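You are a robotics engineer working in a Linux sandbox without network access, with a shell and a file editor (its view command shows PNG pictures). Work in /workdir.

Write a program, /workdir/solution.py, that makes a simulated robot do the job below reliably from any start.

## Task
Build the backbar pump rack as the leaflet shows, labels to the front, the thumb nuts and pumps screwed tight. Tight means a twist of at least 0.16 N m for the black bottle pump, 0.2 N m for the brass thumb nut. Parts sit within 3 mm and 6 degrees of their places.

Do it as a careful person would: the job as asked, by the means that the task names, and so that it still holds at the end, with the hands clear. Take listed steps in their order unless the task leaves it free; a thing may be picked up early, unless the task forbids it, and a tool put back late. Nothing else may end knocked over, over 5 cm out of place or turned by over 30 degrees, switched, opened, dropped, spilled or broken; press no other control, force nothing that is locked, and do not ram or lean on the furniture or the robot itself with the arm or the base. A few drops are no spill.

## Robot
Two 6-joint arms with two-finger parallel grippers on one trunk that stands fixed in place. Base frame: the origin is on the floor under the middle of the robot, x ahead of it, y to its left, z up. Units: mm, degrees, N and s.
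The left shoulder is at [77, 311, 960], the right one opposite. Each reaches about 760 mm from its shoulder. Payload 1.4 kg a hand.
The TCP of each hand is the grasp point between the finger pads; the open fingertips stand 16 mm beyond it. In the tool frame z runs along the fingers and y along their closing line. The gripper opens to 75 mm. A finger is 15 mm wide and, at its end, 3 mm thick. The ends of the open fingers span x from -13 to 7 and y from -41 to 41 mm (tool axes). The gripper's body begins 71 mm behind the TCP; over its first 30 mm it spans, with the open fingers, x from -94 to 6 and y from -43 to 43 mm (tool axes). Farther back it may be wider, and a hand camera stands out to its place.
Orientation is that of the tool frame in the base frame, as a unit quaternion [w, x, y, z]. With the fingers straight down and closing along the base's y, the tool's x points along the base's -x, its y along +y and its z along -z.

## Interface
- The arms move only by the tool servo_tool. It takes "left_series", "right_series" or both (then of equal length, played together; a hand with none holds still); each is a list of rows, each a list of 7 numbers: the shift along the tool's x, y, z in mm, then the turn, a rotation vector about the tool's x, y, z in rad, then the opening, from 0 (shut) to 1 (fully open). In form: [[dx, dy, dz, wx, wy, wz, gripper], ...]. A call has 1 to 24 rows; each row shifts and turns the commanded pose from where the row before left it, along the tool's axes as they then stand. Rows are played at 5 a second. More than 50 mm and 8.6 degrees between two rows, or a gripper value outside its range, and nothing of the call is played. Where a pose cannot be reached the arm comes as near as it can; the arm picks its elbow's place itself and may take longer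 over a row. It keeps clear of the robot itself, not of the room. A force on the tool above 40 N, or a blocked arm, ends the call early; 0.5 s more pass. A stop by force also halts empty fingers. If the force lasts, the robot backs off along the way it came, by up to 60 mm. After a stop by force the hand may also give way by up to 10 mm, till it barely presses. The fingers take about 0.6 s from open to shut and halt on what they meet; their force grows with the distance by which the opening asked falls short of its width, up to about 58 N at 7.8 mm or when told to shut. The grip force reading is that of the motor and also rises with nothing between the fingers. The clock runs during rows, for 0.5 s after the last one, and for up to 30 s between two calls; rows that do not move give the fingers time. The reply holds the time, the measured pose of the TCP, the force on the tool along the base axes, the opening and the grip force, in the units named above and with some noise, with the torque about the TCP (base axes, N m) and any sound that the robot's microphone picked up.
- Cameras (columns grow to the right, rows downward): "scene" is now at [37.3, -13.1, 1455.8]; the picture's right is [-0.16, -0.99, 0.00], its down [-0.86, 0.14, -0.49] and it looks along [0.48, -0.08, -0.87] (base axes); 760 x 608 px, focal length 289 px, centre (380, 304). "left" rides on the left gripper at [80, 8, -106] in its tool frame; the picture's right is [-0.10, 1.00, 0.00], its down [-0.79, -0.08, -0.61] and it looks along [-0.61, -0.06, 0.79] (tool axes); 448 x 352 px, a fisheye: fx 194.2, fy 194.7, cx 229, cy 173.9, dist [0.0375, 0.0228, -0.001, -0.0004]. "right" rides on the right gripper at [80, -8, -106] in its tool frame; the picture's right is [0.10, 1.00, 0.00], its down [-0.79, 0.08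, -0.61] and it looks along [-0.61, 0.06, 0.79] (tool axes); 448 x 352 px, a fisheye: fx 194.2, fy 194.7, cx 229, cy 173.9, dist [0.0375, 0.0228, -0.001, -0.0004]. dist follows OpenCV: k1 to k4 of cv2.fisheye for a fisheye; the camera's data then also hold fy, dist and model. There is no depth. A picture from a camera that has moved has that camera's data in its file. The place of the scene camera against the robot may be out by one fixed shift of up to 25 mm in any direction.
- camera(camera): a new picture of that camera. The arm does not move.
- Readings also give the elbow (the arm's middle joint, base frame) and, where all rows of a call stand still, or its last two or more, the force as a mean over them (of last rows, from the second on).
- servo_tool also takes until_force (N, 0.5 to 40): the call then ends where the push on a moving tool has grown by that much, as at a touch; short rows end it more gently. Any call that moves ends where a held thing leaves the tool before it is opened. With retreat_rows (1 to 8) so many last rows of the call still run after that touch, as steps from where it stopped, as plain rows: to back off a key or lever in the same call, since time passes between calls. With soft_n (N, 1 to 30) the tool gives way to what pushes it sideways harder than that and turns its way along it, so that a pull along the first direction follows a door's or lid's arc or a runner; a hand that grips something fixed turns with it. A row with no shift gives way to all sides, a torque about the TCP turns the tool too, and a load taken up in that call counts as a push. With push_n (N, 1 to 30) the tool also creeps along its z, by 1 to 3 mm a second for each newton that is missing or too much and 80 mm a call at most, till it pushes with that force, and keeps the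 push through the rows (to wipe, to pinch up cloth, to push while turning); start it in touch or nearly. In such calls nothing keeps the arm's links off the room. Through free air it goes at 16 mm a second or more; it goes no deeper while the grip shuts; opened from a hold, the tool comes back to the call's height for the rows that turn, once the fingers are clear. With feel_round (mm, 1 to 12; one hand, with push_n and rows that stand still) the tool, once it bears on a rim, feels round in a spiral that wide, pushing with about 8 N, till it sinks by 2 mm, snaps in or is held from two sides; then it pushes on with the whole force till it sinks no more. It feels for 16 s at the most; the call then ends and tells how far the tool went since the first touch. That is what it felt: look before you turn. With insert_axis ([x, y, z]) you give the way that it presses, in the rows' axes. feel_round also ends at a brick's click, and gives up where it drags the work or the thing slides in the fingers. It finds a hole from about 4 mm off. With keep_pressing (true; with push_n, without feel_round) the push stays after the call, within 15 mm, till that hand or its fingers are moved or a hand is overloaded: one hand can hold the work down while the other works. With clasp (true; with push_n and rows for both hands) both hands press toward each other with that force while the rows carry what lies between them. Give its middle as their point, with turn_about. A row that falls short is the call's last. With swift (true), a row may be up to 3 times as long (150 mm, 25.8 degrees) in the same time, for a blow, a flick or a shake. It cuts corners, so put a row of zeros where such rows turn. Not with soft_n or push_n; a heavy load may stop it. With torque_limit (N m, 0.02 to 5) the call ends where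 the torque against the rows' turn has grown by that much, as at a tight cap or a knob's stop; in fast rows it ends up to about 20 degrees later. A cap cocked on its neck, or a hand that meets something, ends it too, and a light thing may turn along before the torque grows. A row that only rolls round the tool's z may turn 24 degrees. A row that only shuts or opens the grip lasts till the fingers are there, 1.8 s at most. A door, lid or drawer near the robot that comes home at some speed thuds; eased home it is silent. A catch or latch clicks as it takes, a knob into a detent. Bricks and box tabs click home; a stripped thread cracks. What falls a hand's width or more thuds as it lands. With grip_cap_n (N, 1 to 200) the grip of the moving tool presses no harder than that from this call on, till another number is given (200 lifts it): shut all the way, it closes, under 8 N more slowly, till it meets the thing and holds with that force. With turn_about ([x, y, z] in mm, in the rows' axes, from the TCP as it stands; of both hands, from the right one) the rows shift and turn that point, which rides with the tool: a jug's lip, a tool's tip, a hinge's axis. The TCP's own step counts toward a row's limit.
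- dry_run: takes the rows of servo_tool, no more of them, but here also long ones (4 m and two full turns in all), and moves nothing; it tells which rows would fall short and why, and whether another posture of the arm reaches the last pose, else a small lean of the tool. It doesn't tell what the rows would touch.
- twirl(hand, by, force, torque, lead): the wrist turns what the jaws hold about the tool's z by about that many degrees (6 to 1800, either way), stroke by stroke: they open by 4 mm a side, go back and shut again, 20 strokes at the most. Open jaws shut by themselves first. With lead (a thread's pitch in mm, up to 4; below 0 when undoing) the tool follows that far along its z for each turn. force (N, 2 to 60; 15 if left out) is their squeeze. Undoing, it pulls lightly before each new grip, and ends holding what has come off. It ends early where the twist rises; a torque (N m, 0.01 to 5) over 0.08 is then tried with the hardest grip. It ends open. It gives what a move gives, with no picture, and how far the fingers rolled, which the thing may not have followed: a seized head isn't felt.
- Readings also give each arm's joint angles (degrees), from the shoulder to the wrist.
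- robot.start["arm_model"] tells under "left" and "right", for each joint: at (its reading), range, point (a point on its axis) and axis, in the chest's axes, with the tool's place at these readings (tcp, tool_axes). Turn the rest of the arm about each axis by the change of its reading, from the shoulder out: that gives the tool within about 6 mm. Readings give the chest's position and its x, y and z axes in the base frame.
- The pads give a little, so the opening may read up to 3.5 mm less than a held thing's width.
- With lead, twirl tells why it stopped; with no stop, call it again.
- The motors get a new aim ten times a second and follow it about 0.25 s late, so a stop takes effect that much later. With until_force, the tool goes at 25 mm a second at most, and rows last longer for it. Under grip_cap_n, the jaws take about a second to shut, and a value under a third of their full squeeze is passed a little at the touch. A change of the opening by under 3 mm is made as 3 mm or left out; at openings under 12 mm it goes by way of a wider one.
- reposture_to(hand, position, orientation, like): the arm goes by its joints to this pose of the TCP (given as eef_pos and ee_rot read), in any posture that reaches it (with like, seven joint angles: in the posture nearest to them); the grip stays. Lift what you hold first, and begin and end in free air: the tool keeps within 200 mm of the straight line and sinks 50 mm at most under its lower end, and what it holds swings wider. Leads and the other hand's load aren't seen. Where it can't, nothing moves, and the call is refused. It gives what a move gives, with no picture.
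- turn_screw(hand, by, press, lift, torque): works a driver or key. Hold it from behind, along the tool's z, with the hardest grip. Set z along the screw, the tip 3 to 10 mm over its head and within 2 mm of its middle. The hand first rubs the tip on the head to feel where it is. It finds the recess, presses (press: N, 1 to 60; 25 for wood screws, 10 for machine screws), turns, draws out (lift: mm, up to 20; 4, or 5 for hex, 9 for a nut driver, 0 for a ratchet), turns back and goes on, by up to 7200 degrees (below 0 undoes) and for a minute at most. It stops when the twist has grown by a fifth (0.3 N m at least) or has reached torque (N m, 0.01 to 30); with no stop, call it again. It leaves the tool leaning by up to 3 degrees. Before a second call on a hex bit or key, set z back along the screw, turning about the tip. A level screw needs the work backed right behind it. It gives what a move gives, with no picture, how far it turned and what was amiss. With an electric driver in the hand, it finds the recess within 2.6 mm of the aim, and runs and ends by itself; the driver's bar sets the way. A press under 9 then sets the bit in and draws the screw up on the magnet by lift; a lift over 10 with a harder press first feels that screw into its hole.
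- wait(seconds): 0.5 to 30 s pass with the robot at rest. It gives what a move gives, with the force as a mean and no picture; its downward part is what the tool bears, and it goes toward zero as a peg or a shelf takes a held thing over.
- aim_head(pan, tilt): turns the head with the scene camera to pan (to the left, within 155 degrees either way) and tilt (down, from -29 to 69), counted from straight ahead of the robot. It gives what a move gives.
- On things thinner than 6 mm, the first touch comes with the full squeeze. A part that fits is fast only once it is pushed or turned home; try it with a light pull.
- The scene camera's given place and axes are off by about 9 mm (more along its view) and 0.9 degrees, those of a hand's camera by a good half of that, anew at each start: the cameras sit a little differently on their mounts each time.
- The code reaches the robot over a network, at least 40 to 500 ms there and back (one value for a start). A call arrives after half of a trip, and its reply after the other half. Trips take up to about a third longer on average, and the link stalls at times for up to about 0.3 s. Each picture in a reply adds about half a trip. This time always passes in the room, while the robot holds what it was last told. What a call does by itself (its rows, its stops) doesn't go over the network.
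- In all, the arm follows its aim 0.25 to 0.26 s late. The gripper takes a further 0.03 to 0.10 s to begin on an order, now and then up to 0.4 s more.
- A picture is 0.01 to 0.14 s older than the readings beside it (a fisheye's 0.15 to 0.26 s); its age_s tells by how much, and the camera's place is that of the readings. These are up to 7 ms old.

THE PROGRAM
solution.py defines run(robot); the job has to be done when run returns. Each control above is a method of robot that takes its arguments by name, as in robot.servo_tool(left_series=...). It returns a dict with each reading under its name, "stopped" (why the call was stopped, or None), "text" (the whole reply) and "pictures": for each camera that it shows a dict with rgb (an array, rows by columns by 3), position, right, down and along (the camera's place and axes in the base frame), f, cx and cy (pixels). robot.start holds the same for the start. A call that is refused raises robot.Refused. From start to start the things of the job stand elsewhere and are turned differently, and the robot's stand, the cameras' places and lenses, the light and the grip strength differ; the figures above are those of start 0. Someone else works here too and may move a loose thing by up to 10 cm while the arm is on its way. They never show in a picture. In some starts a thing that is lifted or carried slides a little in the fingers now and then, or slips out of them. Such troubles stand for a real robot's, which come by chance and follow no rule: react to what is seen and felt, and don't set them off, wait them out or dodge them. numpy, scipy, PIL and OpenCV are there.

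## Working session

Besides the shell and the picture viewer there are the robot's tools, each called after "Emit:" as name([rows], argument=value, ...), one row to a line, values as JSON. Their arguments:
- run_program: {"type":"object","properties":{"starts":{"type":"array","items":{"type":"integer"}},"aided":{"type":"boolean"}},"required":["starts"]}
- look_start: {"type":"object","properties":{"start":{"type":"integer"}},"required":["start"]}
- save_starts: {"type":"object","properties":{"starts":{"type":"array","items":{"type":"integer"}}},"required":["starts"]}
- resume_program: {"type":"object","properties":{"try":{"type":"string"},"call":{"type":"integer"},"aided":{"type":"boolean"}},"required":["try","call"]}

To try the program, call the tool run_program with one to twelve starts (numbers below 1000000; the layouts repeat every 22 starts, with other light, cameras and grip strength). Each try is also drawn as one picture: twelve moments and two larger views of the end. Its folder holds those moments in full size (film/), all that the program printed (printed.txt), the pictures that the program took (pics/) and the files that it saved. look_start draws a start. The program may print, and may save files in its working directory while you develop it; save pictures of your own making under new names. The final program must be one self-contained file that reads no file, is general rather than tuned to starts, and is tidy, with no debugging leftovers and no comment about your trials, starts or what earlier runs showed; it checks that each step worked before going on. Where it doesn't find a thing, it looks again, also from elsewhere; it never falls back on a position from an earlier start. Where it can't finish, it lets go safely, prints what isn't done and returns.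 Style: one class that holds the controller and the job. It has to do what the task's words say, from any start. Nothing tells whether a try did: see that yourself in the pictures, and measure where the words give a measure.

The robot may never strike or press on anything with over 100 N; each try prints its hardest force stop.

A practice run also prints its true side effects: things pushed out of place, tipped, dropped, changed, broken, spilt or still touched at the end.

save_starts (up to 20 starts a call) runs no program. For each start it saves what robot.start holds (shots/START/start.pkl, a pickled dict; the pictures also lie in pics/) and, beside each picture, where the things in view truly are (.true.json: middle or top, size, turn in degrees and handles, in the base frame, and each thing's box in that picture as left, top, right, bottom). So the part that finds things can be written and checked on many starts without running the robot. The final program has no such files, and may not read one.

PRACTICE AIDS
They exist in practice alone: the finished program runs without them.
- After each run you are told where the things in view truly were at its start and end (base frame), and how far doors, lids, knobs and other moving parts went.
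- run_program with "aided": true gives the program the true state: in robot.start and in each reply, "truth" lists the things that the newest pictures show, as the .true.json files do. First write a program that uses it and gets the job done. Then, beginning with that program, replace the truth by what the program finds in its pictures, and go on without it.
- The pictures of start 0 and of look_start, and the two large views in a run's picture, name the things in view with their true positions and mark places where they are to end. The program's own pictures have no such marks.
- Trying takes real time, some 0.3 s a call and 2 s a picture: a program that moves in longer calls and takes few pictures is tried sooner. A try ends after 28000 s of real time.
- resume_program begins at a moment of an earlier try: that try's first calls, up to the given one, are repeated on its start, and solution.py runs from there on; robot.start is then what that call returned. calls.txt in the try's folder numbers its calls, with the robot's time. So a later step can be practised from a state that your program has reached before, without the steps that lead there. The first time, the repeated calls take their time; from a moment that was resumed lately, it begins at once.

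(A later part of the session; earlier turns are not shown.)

```bash
cd /workdir && wc -l src/*.py && cat build.sh && cat tools/full1.py
```

```text
  182 src/10_geometry.py
  157 src/20_camera.py
  240 src/30_shapes.py
  206 src/40_fitting.py
   86 src/45_grips.py
  338 src/50_control.py
  109 src/60_survey.py
  389 src/70_handling.py
   93 src/80_job.py
 1800 total
#!/bin/bash
# build.sh            -> final solution.py ;  build.sh exp.py -> dev version with job(d)
cd /workdir
if [ $# -eq 0 ]; then cat src/*.py > solution.py; else cat src/*.py tools/devmix.py "$@" > solution.py; fi
cat src/*.py > tools/lib.py
python3 -m py_compile solution.py
SUB={0:range(4),5:(3,4),1:(2,3,5,6),2:(0,1,2,3),7:range(9,14),3:(0,3,4,8)}
REVERSE=(5,1,3)
def after_tight(d,hand,name,poses):
    if START() not in REVERSE: return
    d.follow(hand,poses[:7]);d.settle(hand,poses[6],PAD,1.5);d.set_opening(hand,0,grip_cap_n=58);part=d.parts[name]
    C=shift(*part.pose[:3,3]);T=inverse(C)@d.tool(hand)
    for a in [*range(0,43,3),*range(39,-1,-3)]:
        d.follow(hand,[C@turn(2,a)@T],free=False);log('REV',a,round(wrap(yaw_of(d.tool(hand))-yaw_of(T))),d.reply[f'{hand}_wrist_torque'][2],d.gap(hand),d.tru(name))
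    d.relax(hand);d.set_opening(hand,d.free_opening(name))
Dev.after_tight=after_tight
def job(d):
    d.survey();d.mark('surveyed')
    for k,(names,host,seats) in enumerate(assembly_steps()):
        if k not in SUB.get(START(),range(99)): continue
        if host not in d.built: continue
        log('=== STEP',k,names);d.mark(f'step {k}')
        try:
            name=d.build(names,host,seats)
            log('DONE',name,to_twist(inverse(d.parts[host].pose@seats[0])@d.parts[name].pose),d.tru(name),d.tru(host))
        except Trouble as t:
            log('FAILED',t);return
        except Exception:
            log(traceback.format_exc());raise
    for h in SIDE: d.park(h)
```

```bash
cd /workdir && cat src/80_job.py
```

```text
    # -------------------------------------------------------------- the job

    def fetch(self, names, goals):
        """Picks one of some like parts up by a grip that suits a goal, if need be after standing it elsewhere first."""
        how, parts = HANDLING[kind_of(names[0])], [self.parts[name] for name in names]
        plan = self.plan(parts, goals, how)
        relay = how.stands and (plan is None or plan.worth < -3) and self.plan_relay(parts, goals, how, plan)
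        if relay:
            first, spot = relay
            self.take(first)
            self.set_down(first.hand, spot)
            plan = self.plan([self.parts[first.name]], goals, how)
        if plan is None:
            raise Trouble(f"no grip takes the {names[0]} to its place")
        self.take(plan)
        return plan

    def plan_relay(self, parts, goals, how, direct):
        """A plan that takes one of the parts to a free spot from which it gets to a goal more easily, and that spot."""
        flat, best, top = copy.copy(how), None, direct.worth + 6 if direct else -np.inf
        flat.depth, flat.torque = 0, None
        spots = [self.parts["rack"].pose @ shift(PAN_X, y, BASE_TOP) for y in (-45, 0, 45)] + self.vacated
        for part, spot in itertools.product(parts, spots):
            poses = spot @ turn(2, np.arange(0, 360, 45))
            poses = poses[clearance([Part("load", part.shape, shift(z=6))], poses, self.others(part.name), floor=False) > 5]
            first = self.plan([part], poses, flat)
            second = first and self.plan([Part(part.name, part.shape, poses[first.goal])], goals, how)
            if second and second.worth + min(first.worth, 0) / 4 > top:
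                best, top = (first, poses[first.goal]), second.worth + min(first.worth, 0) / 4
        return best

    def build(self, names, host, seats):
        """One step of the leaflet; after a trouble the hands are freed and the table is looked over before the next try."""
        name = None
        for attempt in range(6):
            try:
                if attempt:
                    self.recover()
                if name is None:
                    plan = self.fetch([n for n in names if n not in self.built], self.parts[host].pose @ seats)
                    source = self.held[plan.hand].source
                    self.put(plan.hand, host, seats[plan.goal])
                    self.check_seat(plan.hand, plan.name, host, seats[0])
                    name = plan.name
                    self.vacated += [shift(*source[:2, 3])] * ("bottle" in name)
                if HANDLING[kind_of(name)].torque:
                    self.screw(name, host, seats[0])
                self.built.append(name)
                return name
            except Trouble as trouble:
                self.say("TROUBLE", trouble)
                self.mark(f"trouble {names[0]} {attempt}")
                last = trouble
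        raise last

    def free_hand(self, hand):
        """Puts back what the hand still holds, and parks it."""
        held = self.held[hand]
        if held and self.gap(hand) > max(held.width - 4.5, 0.4):
            self.glide(hand, shift(z=20 + held.how.tail) @ self.tool(hand), 6)
            self.set_down(hand, held.source)
        elif np.abs(self.joints(hand) - PARKED).max() > 6:
            if held:
                self.parts[held.name], self.held[hand] = Part(held.name, held.shape, self.carried(hand)), None
                self.lost.add(held.name)
            if self.opening[hand] == 0:
                self.set_opening(hand, self.gap(hand) + 12)
            if clearance(self.riding(hand), [self.tool(hand)], self.obstacles(hand))[0] < 12:
                self.withdraw(hand)
        self.opening[hand] = self.gap(hand)
        self.park(hand)

    def find_again(self, names, views, heights):
        """Looks for a part round where it was; the other parts named have gone with it."""
        old, riders = self.parts[names[0]].pose, [self.parts.pop(name) for name in names[1:]]
        for height, reach in itertools.product(heights, (140, 260)):
            with contextlib.suppress(Trouble):
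                self.find(names[0], views, height, old[:2, 3], (reach, reach), least=0.06)
                self.lost.discard(names[0])
                break
        for rider in riders:
            rider.pose, self.parts[rider.name] = self.parts[names[0]].pose @ inverse(old) @ rider.pose, rider

    def recover(self):
        for hand in SIDE:
            self.free_hand(hand)
        views = [view for hand in SIDE for view in self.take_tour(hand)]
        if not self.match(self.built, views, (3, 3, 1, 0.1, 0.1, 1)):
            self.find_again(self.built, views, [0])
        for name in [n for n in self.parts if n not in self.built and any(kind in n for kind in HANDLING)]:
            if name in self.lost or not self.match([name], views, (2, 2, 1, 0.2, 0.2, 2)):
                self.find_again([name], views, [0] if name in self.lost else [self.parts[name].pose[2, 3], 0])
```

```bash
cd /workdir && cat src/70_handling.py
```

```text
    # -------------------------------------------------------------- keeping track

    def match(self, names, views, *spreads, carried=()):
        """Moves parts together to where the views show them; tells whether they were seen there.

        All but the first may also shift a little by themselves. A later spread is tried if the fit is poor.
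        """
        best, top = [], 0.3
        for k, spread in enumerate(spreads):
            trials, shots = [copy_of(self.parts[name]) for name in names], [copy.copy(view) for view in views]
            loose = ([(trials, trials[0].pose, spread)] + [([trial], trial.pose, PLAY) for trial in trials[1:]]
                     + [([view], shift(*view.pose[:3, 3]), JITTER) for view in shots if len(views) > 1])
            share, count, doubt = fit(loose, trials, shots, self.blockers(*names) + list(carried))
            self.say("match", names[0], len(views), share, count.sum(), to_twist(inverse(self.parts[names[0]].pose) @ trials[0].pose), doubt[:3])
            score = share @ count / max(count.sum(), 10) - 0.08 * k
            if score > top:
                best, top = trials, score
            if top > 0.55:
                break
        for trial in best:
            self.parts[trial.name].pose = trial.pose
        return bool(best)

    def confirm(self, name, views, spread):
        """Locates a part from some views, of which the last one has to show it by itself."""
        if not (self.match([name], views[-1:], spread * np.array([2, 2, 0.5, 0.1, 0.1, 2]))
                and self.match([name], views, (1.5, 1.5, 0.5, 0.1, 0.1, 1.5))):
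            raise Trouble(f"the {name} is not where it was")

    def carried(self, hand):
        return self.tool(hand) @ self.held[hand].pose

    def check_grip(self, hand, view):
        """Sees how the held part sits in the fingers; it slides down and swings more readily than it shifts."""
        held, tool = self.held[hand], view.pose @ inverse(view.mount)
        frame, trials = flat_pose(*apply(tool, PAD), yaw_of(tool @ turn(2, 90)) + 90), []
        for spread in ((0.4, 0.4, 2, 0.6, 2.5, 0.6), (2, 0.6, 6, 2, 10, 2)):
            trial = Part(held.name, held.shape, tool @ held.taken)
            (share,), (count,), doubt = fit([([trial], frame, spread)], [trial], [view], self.blockers())
            self.say("in hand", held.name, share, count, to_twist(inverse(frame) @ trial.pose @ inverse(tool @ held.taken) @ frame), doubt, self.gap(hand))
            trials.append((share - 0.08 * len(trials), trial))
            if share > 0.42:
                break
        share, trial = max(trials, key=lambda pair: pair[0])
        if share < 0.25:
            raise Trouble(f"the {held.name} is not in the fingers as it was")
        held.pose = inverse(tool) @ trial.pose
        if trial is not trials[0][1]:
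            held.taken = held.pose

    def sight(self, hand, host):
        """Looks at the held part, at the rack and at the part of it that is worked on."""
        view, carried = self.look(hand), []
        if self.held[hand]:
            self.check_grip(hand, view)
            carried = [Part("load", self.held[hand].shape, self.carried(hand))]
        if not self.match(self.built, [view], (1.2, 1.2, 0.6, 0.12, 0.12, 0.4), (5, 5, 2, 0.3, 0.3, 1.6), carried=carried):
            raise Trouble("the rack is not where it was")
        if host != "rack":
            self.match([host], [view], (0.6, 0.6, 0.2, 0.2, 0.2, 0.7), carried=carried)
        self.judge(hand)
        return view

    def viewpoints(self, hand, name, pose):
        """Tool poses from which to see a part: high above it, then on either side of the line of sight at a pose."""
        spot, others = apply(pose, PAD), self.obstacles(hand)
        azimuth, tilt, distance = grid(ROUND[::2], (10, 25, 40, 55), (55, 90, 130, 190)).T
        poses = shift(*spot) @ pointing(azimuth, tilt) @ shift(z=-distance)
        joints, spare = self.reach(hand, poses)
        eyes, ahead = apply(poses, self.mount[hand][:3, 3]), unit(spot - apply(pose, self.mount[hand][:3, 3]))
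        across, height = np.cross(ahead, unit(spot - eyes)), np.minimum(poses[:, 2, 3], eyes[:, 2] - 20)
        ease = -np.abs(joints - self.reach(hand, pose)[0]).max(1) / 180 - np.abs(joints[:, 4] - 90) ** 3 / 2e6
        worth = ease + 170 * np.linalg.norm(across, axis=1) / np.linalg.norm(spot - eyes, axis=1)
        planes = np.concatenate([p.planes(3) for p in others if p.name != name])

        def best(worth, allowed):
            return list(itertools.islice((i for i in np.argsort(-worth) if allowed[i] and spare[i] > 8
                                          and not hidden(spot[None], eyes[i], planes, own=True)[0]
                                          and clearance(self.riding(hand), poses[[i]], others)[0] > 18
                                          and self.arm_gap(hand, joints[i], others) > 10), 1))

        sides = sorted(best(worth, across[:, 2] > 0.25) + best(worth, across[:, 2] < -0.25),
                       key=lambda i: np.abs(joints[i] - self.joints(hand)).max())
        return poses[best(ease + np.minimum(height, 160) / 40 - distance / 200, height > 80) + sides]

    # -------------------------------------------------------------- taking

    def plan(self, parts, goals, how):
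        """The best way, of those not tried in vain, by which one of some like parts gets to one of the goal poses."""
        options = []
        for part, hand, (k, goal) in itertools.product(parts, SIDE, enumerate(goals)):
            take, put = part.pose @ how.grips, goal @ shift(z=how.depth if how.torque else 0) @ how.grips
            last = goal @ flat_pose(0, 0, how.depth - 3, -45) @ how.grips if how.torque else put
            poses = np.stack([take, shift(z=15) @ take @ shift(z=-25), shift(z=how.lift) @ take, last, last @ shift(z=-30),
                              shift(z=how.depth + how.over + how.tail + 18) @ goal @ how.grips, put], 1)
            joints, spare = self.reach(hand, poses)
            ease = (-10 * np.exp(-spare[:, [0, 3, 6]].min(1).clip(0) / 30) - 4 * np.exp(-spare.min(1).clip(0) / 8)
                    - how.penalties - lean_of(goal) / 3 - np.abs(joints[..., 4] - 90).max(1) ** 3 / 1e5)
            for tried in self.tried:
                if tried.name == part.name and tried.hand == hand:
                    ease -= 5 * np.exp(-np.abs(how.grips[:, :3, 2] - tried.grip[:3, 2]).sum(1) / 0.5)
            options += [(ease[i], part, hand, k, i, poses[i], joints[i]) for i in np.flatnonzero(spare.min(1) > 2)]
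        best, top = None, -np.inf
        for ease, part, hand, k, i, poses, joints in sorted(options, key=lambda o: -o[0]):
            if ease + 10 <= top:
                break
            others = self.others(part.name)
            gripper = Part("gripper", gripper_shape(round(how.openings[i]), 2), np.eye(4))
            planes = np.concatenate([p.planes() for p in others])
            ease -= 3 * sum(hidden(apply(pose, [PAD]), apply(pose, self.mount[hand][:3, 3]), planes, own=True)[0] for pose in poses[[0, 6]])
            if ease + 10 <= top:
                continue
            room = min(10, *clearance([gripper], shift(z=7) @ poses, others), *(self.arm_gap(hand, q, others) for q in joints[[0, 3]]))
            if (room > 1 and ease + room > top and clearance([gripper], poses[[0, 1, 3, 4]], others).min() > 0.5
                    and self.can_close(Part(part.name, part.shape, inverse(how.grips[i])), how.widths[i])):
                best, top = Plan(part.name, hand, how.grips[i], how.widths[i], how.openings[i], k, ease + room), ease + room
                self.report = np.array([top, room, self.reach(hand, poses)[1].min(), self.reach(hand, poses[[0, 6]])[1].min()])
        return best

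    @staticmethod
    def can_close(held, width):
        return clearance([Part("gripper", gripper_shape(round(width + 4)), np.eye(4))], [np.eye(4)], [held], floor=False)[0] > 0.5

    def use(self, hand):
        """Parks the other hand, out of this one's way."""
        for other in SIDE:
            if other != hand and np.abs(self.joints(other) - PARKED).max() > 6:
                self.park(other)

    def take(self, plan):
        """Picks a part up."""
        name, hand, grip, width = plan[:4]
        part, how, views = self.parts[name], HANDLING[kind_of(name)], []
        self.say("plan", name, hand, self.report, yaw_of(part.pose @ grip @ turn(2, 180)), 180 - lean_of(grip), width)
        self.use(hand)
        self.opening[hand] = plan.opening
        for pose in self.viewpoints(hand, name, part.pose @ grip):
            self.travel(hand, pose)
            views.append(self.look(hand))
            self.confirm(name, views, 1.5 if len(views) == 1 else 1)
        self.travel(hand, shift(z=15) @ part.pose @ grip @ shift(z=-25))
        self.glide(hand, shift(z=13) @ part.pose @ grip, 8)
        self.confirm(name, views[-2:] + [self.look(hand)], 1)
        self.tried.append(plan)
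        self.settle(hand, part.pose @ grip, PAD, 1.5, hover=10)
        self.say("neared", self.settle(hand, part.pose @ grip, PAD, 1.2))
        seat = inverse(self.tool(hand)) @ part.pose
        self.set_opening(hand, 0, grip_cap_n=how.force)
        self.say("closed", self.gap(hand), self.reply[f"{hand}_finger_force"])
        if not max(width - 4.5, 0.4) < self.gap(hand) < width + 3:
            raise Trouble(f"the fingers missed the {name}")
        held = self.held[hand] = Part(name, part.shape, shift(y=-apply(seat @ grip, PAD)[1]) @ seat)
        held.taken, held.source, held.how, held.width, held.opening = held.pose, part.pose, how, width, plan.opening
        del self.parts[name]
        self.glide(hand, shift(z=how.lift) @ self.tool(hand), 8)
        self.check_grip(hand, self.look(hand))

    # -------------------------------------------------------------- putting

    def move_part(self, hand, pose, step=3, **options):
        self.glide(hand, pose @ inverse(self.held[hand].pose), step, **options)

    def hover(self, hand, pose, enough):
        """Brings the held part to where a dip takes it to a pose."""
        held = self.held[hand]
        length = np.ptp(held.shape.skin[:, 1])
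        return self.settle(hand, pose @ inverse(held.pose), held.pose[:3, 3], enough, 9 + held.how.over, length * (length > 40))

    def enter(self, hand, host, seat):
        """Feels for the mouth of its place with the held part, touch by touch, till the part goes in."""
        held, how = self.held[hand], self.held[hand].how

        def past_mouth():
            return (self.carried(hand) - self.parts[host].pose @ seat)[:3, 3] - how.depth * Z

        for touch, spot in enumerate(landing_spots(how.slack)):
            offset = shift(*apply(turn(2, yaw_of(self.tool(hand) @ turn(2, 90)) - 90), np.r_[spot, how.depth]))
            self.hover(hand, offset @ self.parts[host].pose @ seat, 1.5 * how.slack)
            self.sight(hand, host)
            goal = self.parts[host].pose @ seat
            error = self.hover(hand, offset @ goal, 0.45 * how.slack)
            if touch == 0:
                self.mark(f"{held.name} hovers", hand=hand, host=host, seat=seat)
            for _ in range(2):
                self.dip(hand, held.pose[:3, 3], past_mouth()[2] + 5.5)
                if past_mouth()[2] < -2 or self.trailing(hand)[1] > 1.1:
                    break
            at = past_mouth()
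            self.say("touched", touch, spot, error, apply(turn(2, -yaw_of(self.tool(hand) @ turn(2, 90)) + 90), at), self.trailing(hand), self.truly(held.name))
            if at[2] < -1.2 + 0.12 * touch and np.linalg.norm(at[:2]) < 4 + how.slack + 0.1 * touch:
                if self.take_thread(hand) if how.torque else self.lower(hand, goal):
                    self.say("entered", touch, apply(turn(2, -yaw_of(self.tool(hand) @ turn(2, 90)) + 90), past_mouth()))
                    return
                if not how.torque:
                    self.move_part(hand, shift(z=how.depth + how.over + 3) @ goal, free=False)
            for _ in range(3):
                if past_mouth()[2] < how.over + 5:
                    self.dip(hand, held.pose[:3, 3], past_mouth()[2] - how.over - 11)
        raise Trouble(f"the {held.name} doesn't go in")

    def take_thread(self, hand):
        """Twists the held part, and tries by a light pull whether its thread has taken."""
        start = self.carried(hand)
        self.follow(hand, shift(z=-2) @ start @ turn(2, np.arange(-5, -46, -5.0)) @ inverse(self.held[hand].pose), free=False)
        twisted = self.carried(hand)
        self.say("twisted", (twisted - start)[:3, 3], self.truly(self.held[hand].name))
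        if np.linalg.norm((twisted - start)[:2, 3]) < 4.5:
            self.move_part(hand, shift(z=11) @ twisted, 3.5, free=False)
            rise = (self.carried(hand) - twisted)[2, 3]
            self.say("pulled", rise, self.reply[f"{hand}_ft_force"])
            if rise < 2.2:
                return True
        self.move_part(hand, shift(z=12) @ self.carried(hand), 4)
        self.move_part(hand, shift(z=14) @ start)
        return False

    def lower(self, hand, goal):
        """Lowers the held part from the mouth of its place; tells whether it gets to its seat."""
        stalls, fall = 0, self.held[hand].how.fall
        for _ in range(8):
            off = (self.carried(hand) - goal)[:3, 3]
            self.move_part(hand, shift(*off[:2] / 2, max(off[2] - 9, -3)) @ goal, 2, free=False)
            left = (self.carried(hand) - goal)[2, 3]
            self.say("lowered", to_twist(inverse(goal) @ self.carried(hand)), self.trailing(hand))
            stalls = (stalls + 1) * (left > off[2] - 1.5)
            if left < 1.2 or stalls > (left > fall):
                break
        return left < fall

    def relax(self, hand):
        """Takes the push or pull off what the hand is on, so that it doesn't spring away when it opens."""
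        self.drive(hand, [self.joints(hand)], free=False)

    def let_go(self, hand):
        held = self.held[hand]
        self.relax(hand)
        self.parts[held.name], self.held[hand] = Part(held.name, held.shape, self.carried(hand)), None
        self.set_opening(hand, held.opening)
        self.withdraw(hand)

    def withdraw(self, hand):
        self.glide(hand, shift(z=6) @ self.tool(hand) @ shift(z=-30), 8)

    def put(self, hand, host, seat):
        """Carries the held part to a seat on the host, and sets it in."""
        how = self.held[hand].how

        def over(height):
            return shift(z=how.depth + how.over + height) @ self.parts[host].pose @ seat @ inverse(self.held[hand].pose)

        self.travel(hand, shift(-how.aside) @ over(how.tail + 12 if how.tail else 24))
        self.sight(hand, host)
        if how.aside:
            self.travel(hand, over(22))
        for height in (how.tail + 6, how.tail - 20, 12) if how.tail else (12,):
            self.glide(hand, over(height), 6)
        self.enter(hand, host, seat)
        self.let_go(hand)

    def check_seat(self, hand, name, host, seat):
        """Looks whether a part that was let go sits in its place."""
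        part, how = self.parts[name], HANDLING[kind_of(name)]
        goal = self.parts[host].pose @ seat
        yaw = yaw_of(inverse(goal) @ part.pose)
        seat = seat @ (flat_pose(0, 0, how.depth - 3, yaw) if how.torque else turn(2, 180 * round(yaw / 180)))
        part.pose = self.parts[host].pose @ seat
        view = self.sight(hand, host)
        part.pose = self.parts[host].pose @ seat
        seen = self.match([name], [view], (0.7, 0.7, 1.5, 0.7, 0.7, 3 if how.torque else 0.7), (2, 2, 4, 2.5, 2.5, 3))
        off = to_twist(inverse(self.parts[host].pose @ seat) @ part.pose)
        if not seen or np.linalg.norm(off[:3]) > 3 or lean_of(part.pose) > 5:
            raise Trouble(f"the {name} doesn't sit in its place")

    def set_down(self, hand, pose):
        """Stands the held part on the table or on its support."""
        held = self.held[hand]
        self.travel(hand, shift(z=held.how.lift + 4) @ pose @ inverse(held.pose))
        self.check_grip(hand, self.look(hand))
        self.hover(hand, shift(z=held.how.lift - held.how.over - 14) @ pose, 1)
        if not any(self.lower(hand, pose) for _ in range(2)):
            raise Trouble(f"the {held.name} can't be set down")
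        self.let_go(hand)
        part = self.parts[held.name]
        part.pose = flat_pose(*part.pose[:2, 3], pose[2, 3], yaw_of(part.pose))

    # -------------------------------------------------------------- screwing

    def free_opening(self, name):
        """The opening at which the fingers pass all round a part."""
        return round(2 * np.linalg.norm(self.parts[name].shape.skin[:, :2], axis=1).max() + 10)

    def sweep(self, name, seat):
        """The hand and the grips, from first to last, of the widest clockwise stroke round a seat."""
        how, others = HANDLING[kind_of(name)], self.others(name)
        gripper = Part("gripper", gripper_shape(self.free_opening(name), 3), np.eye(4))
        best, top = None, 2.5
        for hand, row in itertools.product(SIDE, range(2, len(TILTS))):
            poses = seat @ how.grips[row::len(TILTS)][::-1]
            joints, spare = self.reach(hand, np.stack([poses, shift(z=15) @ poses], 1))
            good = (spare.min(1) > 6) & (np.abs(joints[:, 0, 4] - 90) < 68)
            if good.sum() > top:
                good[good] = clearance([gripper], shift(z=3) @ poses[good], others) > 2.5
                good[good] = [self.arm_gap(hand, q, others) > 3 for q in joints[good, 0]]
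                runs = ndimage.label(good)[0]
                run = np.flatnonzero(good & (runs == np.argmax(np.bincount(runs, good))))
                run = run[max(len(run) - 19, 0) // 2:][:19]
                worth = len(run) - 3 * np.exp(-spare[run, 0].min(initial=99) / 30) - row / 10
                if worth > top:
                    best, top = (hand, inverse(seat) @ poses[run]), worth
        if best is None:
            raise Trouble(f"no room to turn the {name}")
        return best

    def twist(self, hand, path, how):
        """Grips and turns along a path; tells whether the twist has reached the part's torque."""
        path = self.reach(hand, path)[0]
        try:
            self.drive(hand, np.r_[[self.joints(hand)], path], free=False, openings=0, grip_cap_n=how.force, torque_limit=how.torque)
        except Stopped as stop:
            if "torque" in str(stop):
                return True
            if "left the tool" not in str(stop):
                raise
        self.say("turned", (self.tool(hand) - self.tool(hand, path[-1]))[:3, 3], self.trailing(hand), self.reply[f"{hand}_wrist_torque"], self.reply[f"{hand}_ft_force"], self.gap(hand))
        return False

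    def screw(self, name, host, seat):
        """Turns a part that has taken its thread, stroke by stroke, till it is tight."""
        part, how = self.parts[name], HANDLING[kind_of(name)]
        hand, grips = self.sweep(name, shift(*(self.parts[host].pose @ seat)[:3, 3]))
        self.say("sweep", hand, len(grips), wrap(yaw_of(grips[0]) + 180), 180 - lean_of(grips[0]))
        self.use(hand)
        opening = self.opening[hand] = self.free_opening(name)

        def stroke():
            axis = (self.parts[host].pose @ seat)[:3, 3]
            poses = shift(*axis[:2], max(axis[2], part.pose[2, 3] - 0.5)) @ grips
            first = next(i for i, pose in enumerate(poses)
                         if i == len(poses) - 3 or self.can_close(Part(name, part.shape, inverse(pose) @ part.pose), how.widths[0]))
            return poses[first:]

        def height():
            view = self.sight(hand, host)
            part.pose = flat_pose(*(self.parts[host].pose @ seat)[:2, 3], part.pose[2, 3], yaw_of(part.pose))
            if not self.match([name], [view], (0.3, 0.3, 1, 0, 0, 12 if stops else 6)):
                raise Trouble(f"the {name} is not on its thread")
            return (part.pose - self.parts[host].pose @ seat)[2, 3]

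        self.travel(hand, stroke()[0] @ shift(z=-32))
        self.glide(hand, stroke()[0], 5)
        stops = 0
        for count in range(int(1.5 * how.depth / how.pitch * 48 / (len(grips) - 2)) + 6):
            if (how.tail or stops or count % 3 == 0) and height() > 1.8:
                stops = 0
            if stops == 2:
                self.mark(f"{name} tight", hand=hand, grips=grips, seat=seat, host=host)
                self.after_tight(hand, name, stroke())
                return self.withdraw(hand)
            poses = stroke()
            self.say("stroke", count, len(poses), (self.tool(hand) - poses[0])[:3, 3], (part.pose - self.parts[host].pose @ seat)[2, 3], yaw_of(part.pose), self.tru(name), self.tru("rack"))
            self.settle(hand, poses[0], PAD, 2.5)
            before = self.tool(hand)
            start = before @ shift(y=apply(inverse(before) @ poses[0], PAD)[1])
            sink = np.linspace(0, -how.pitch * len(poses) / 48, len(poses))
            stopped = self.twist(hand, shift(z=sink) @ poses @ inverse(poses[0]) @ start, how)
            turned = wrap(yaw_of(self.tool(hand) @ inverse(before)))
            self.say("stroke turned", turned, stopped)
            if not stops:
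                part.pose = part.pose @ flat_pose(0, 0, turned / 360 * how.pitch, turned)
            stops += stopped
            back = stroke()[::-1]
            back = back[np.argmin(np.abs(wrap(np.array([yaw_of(p) for p in back]) - yaw_of(self.tool(hand))))):]
            back = self.reach(hand, back[np.unique(np.r_[np.arange(len(back) - 2, 0, -2), len(back) - 1])])[0]
            path = np.r_[[self.joints(hand)] * 2, back]
            self.drive(hand, path, openings=np.r_[self.opening[hand], np.full(len(path) - 1, opening)], swift=True)
        raise Trouble(f"the {name} doesn't get tight")

    def mark(self, name, **values):
        pass

    def truly(self, name):
        pass

    def judge(self, hand):
        pass

    def after_tight(self, *a):
        pass
```

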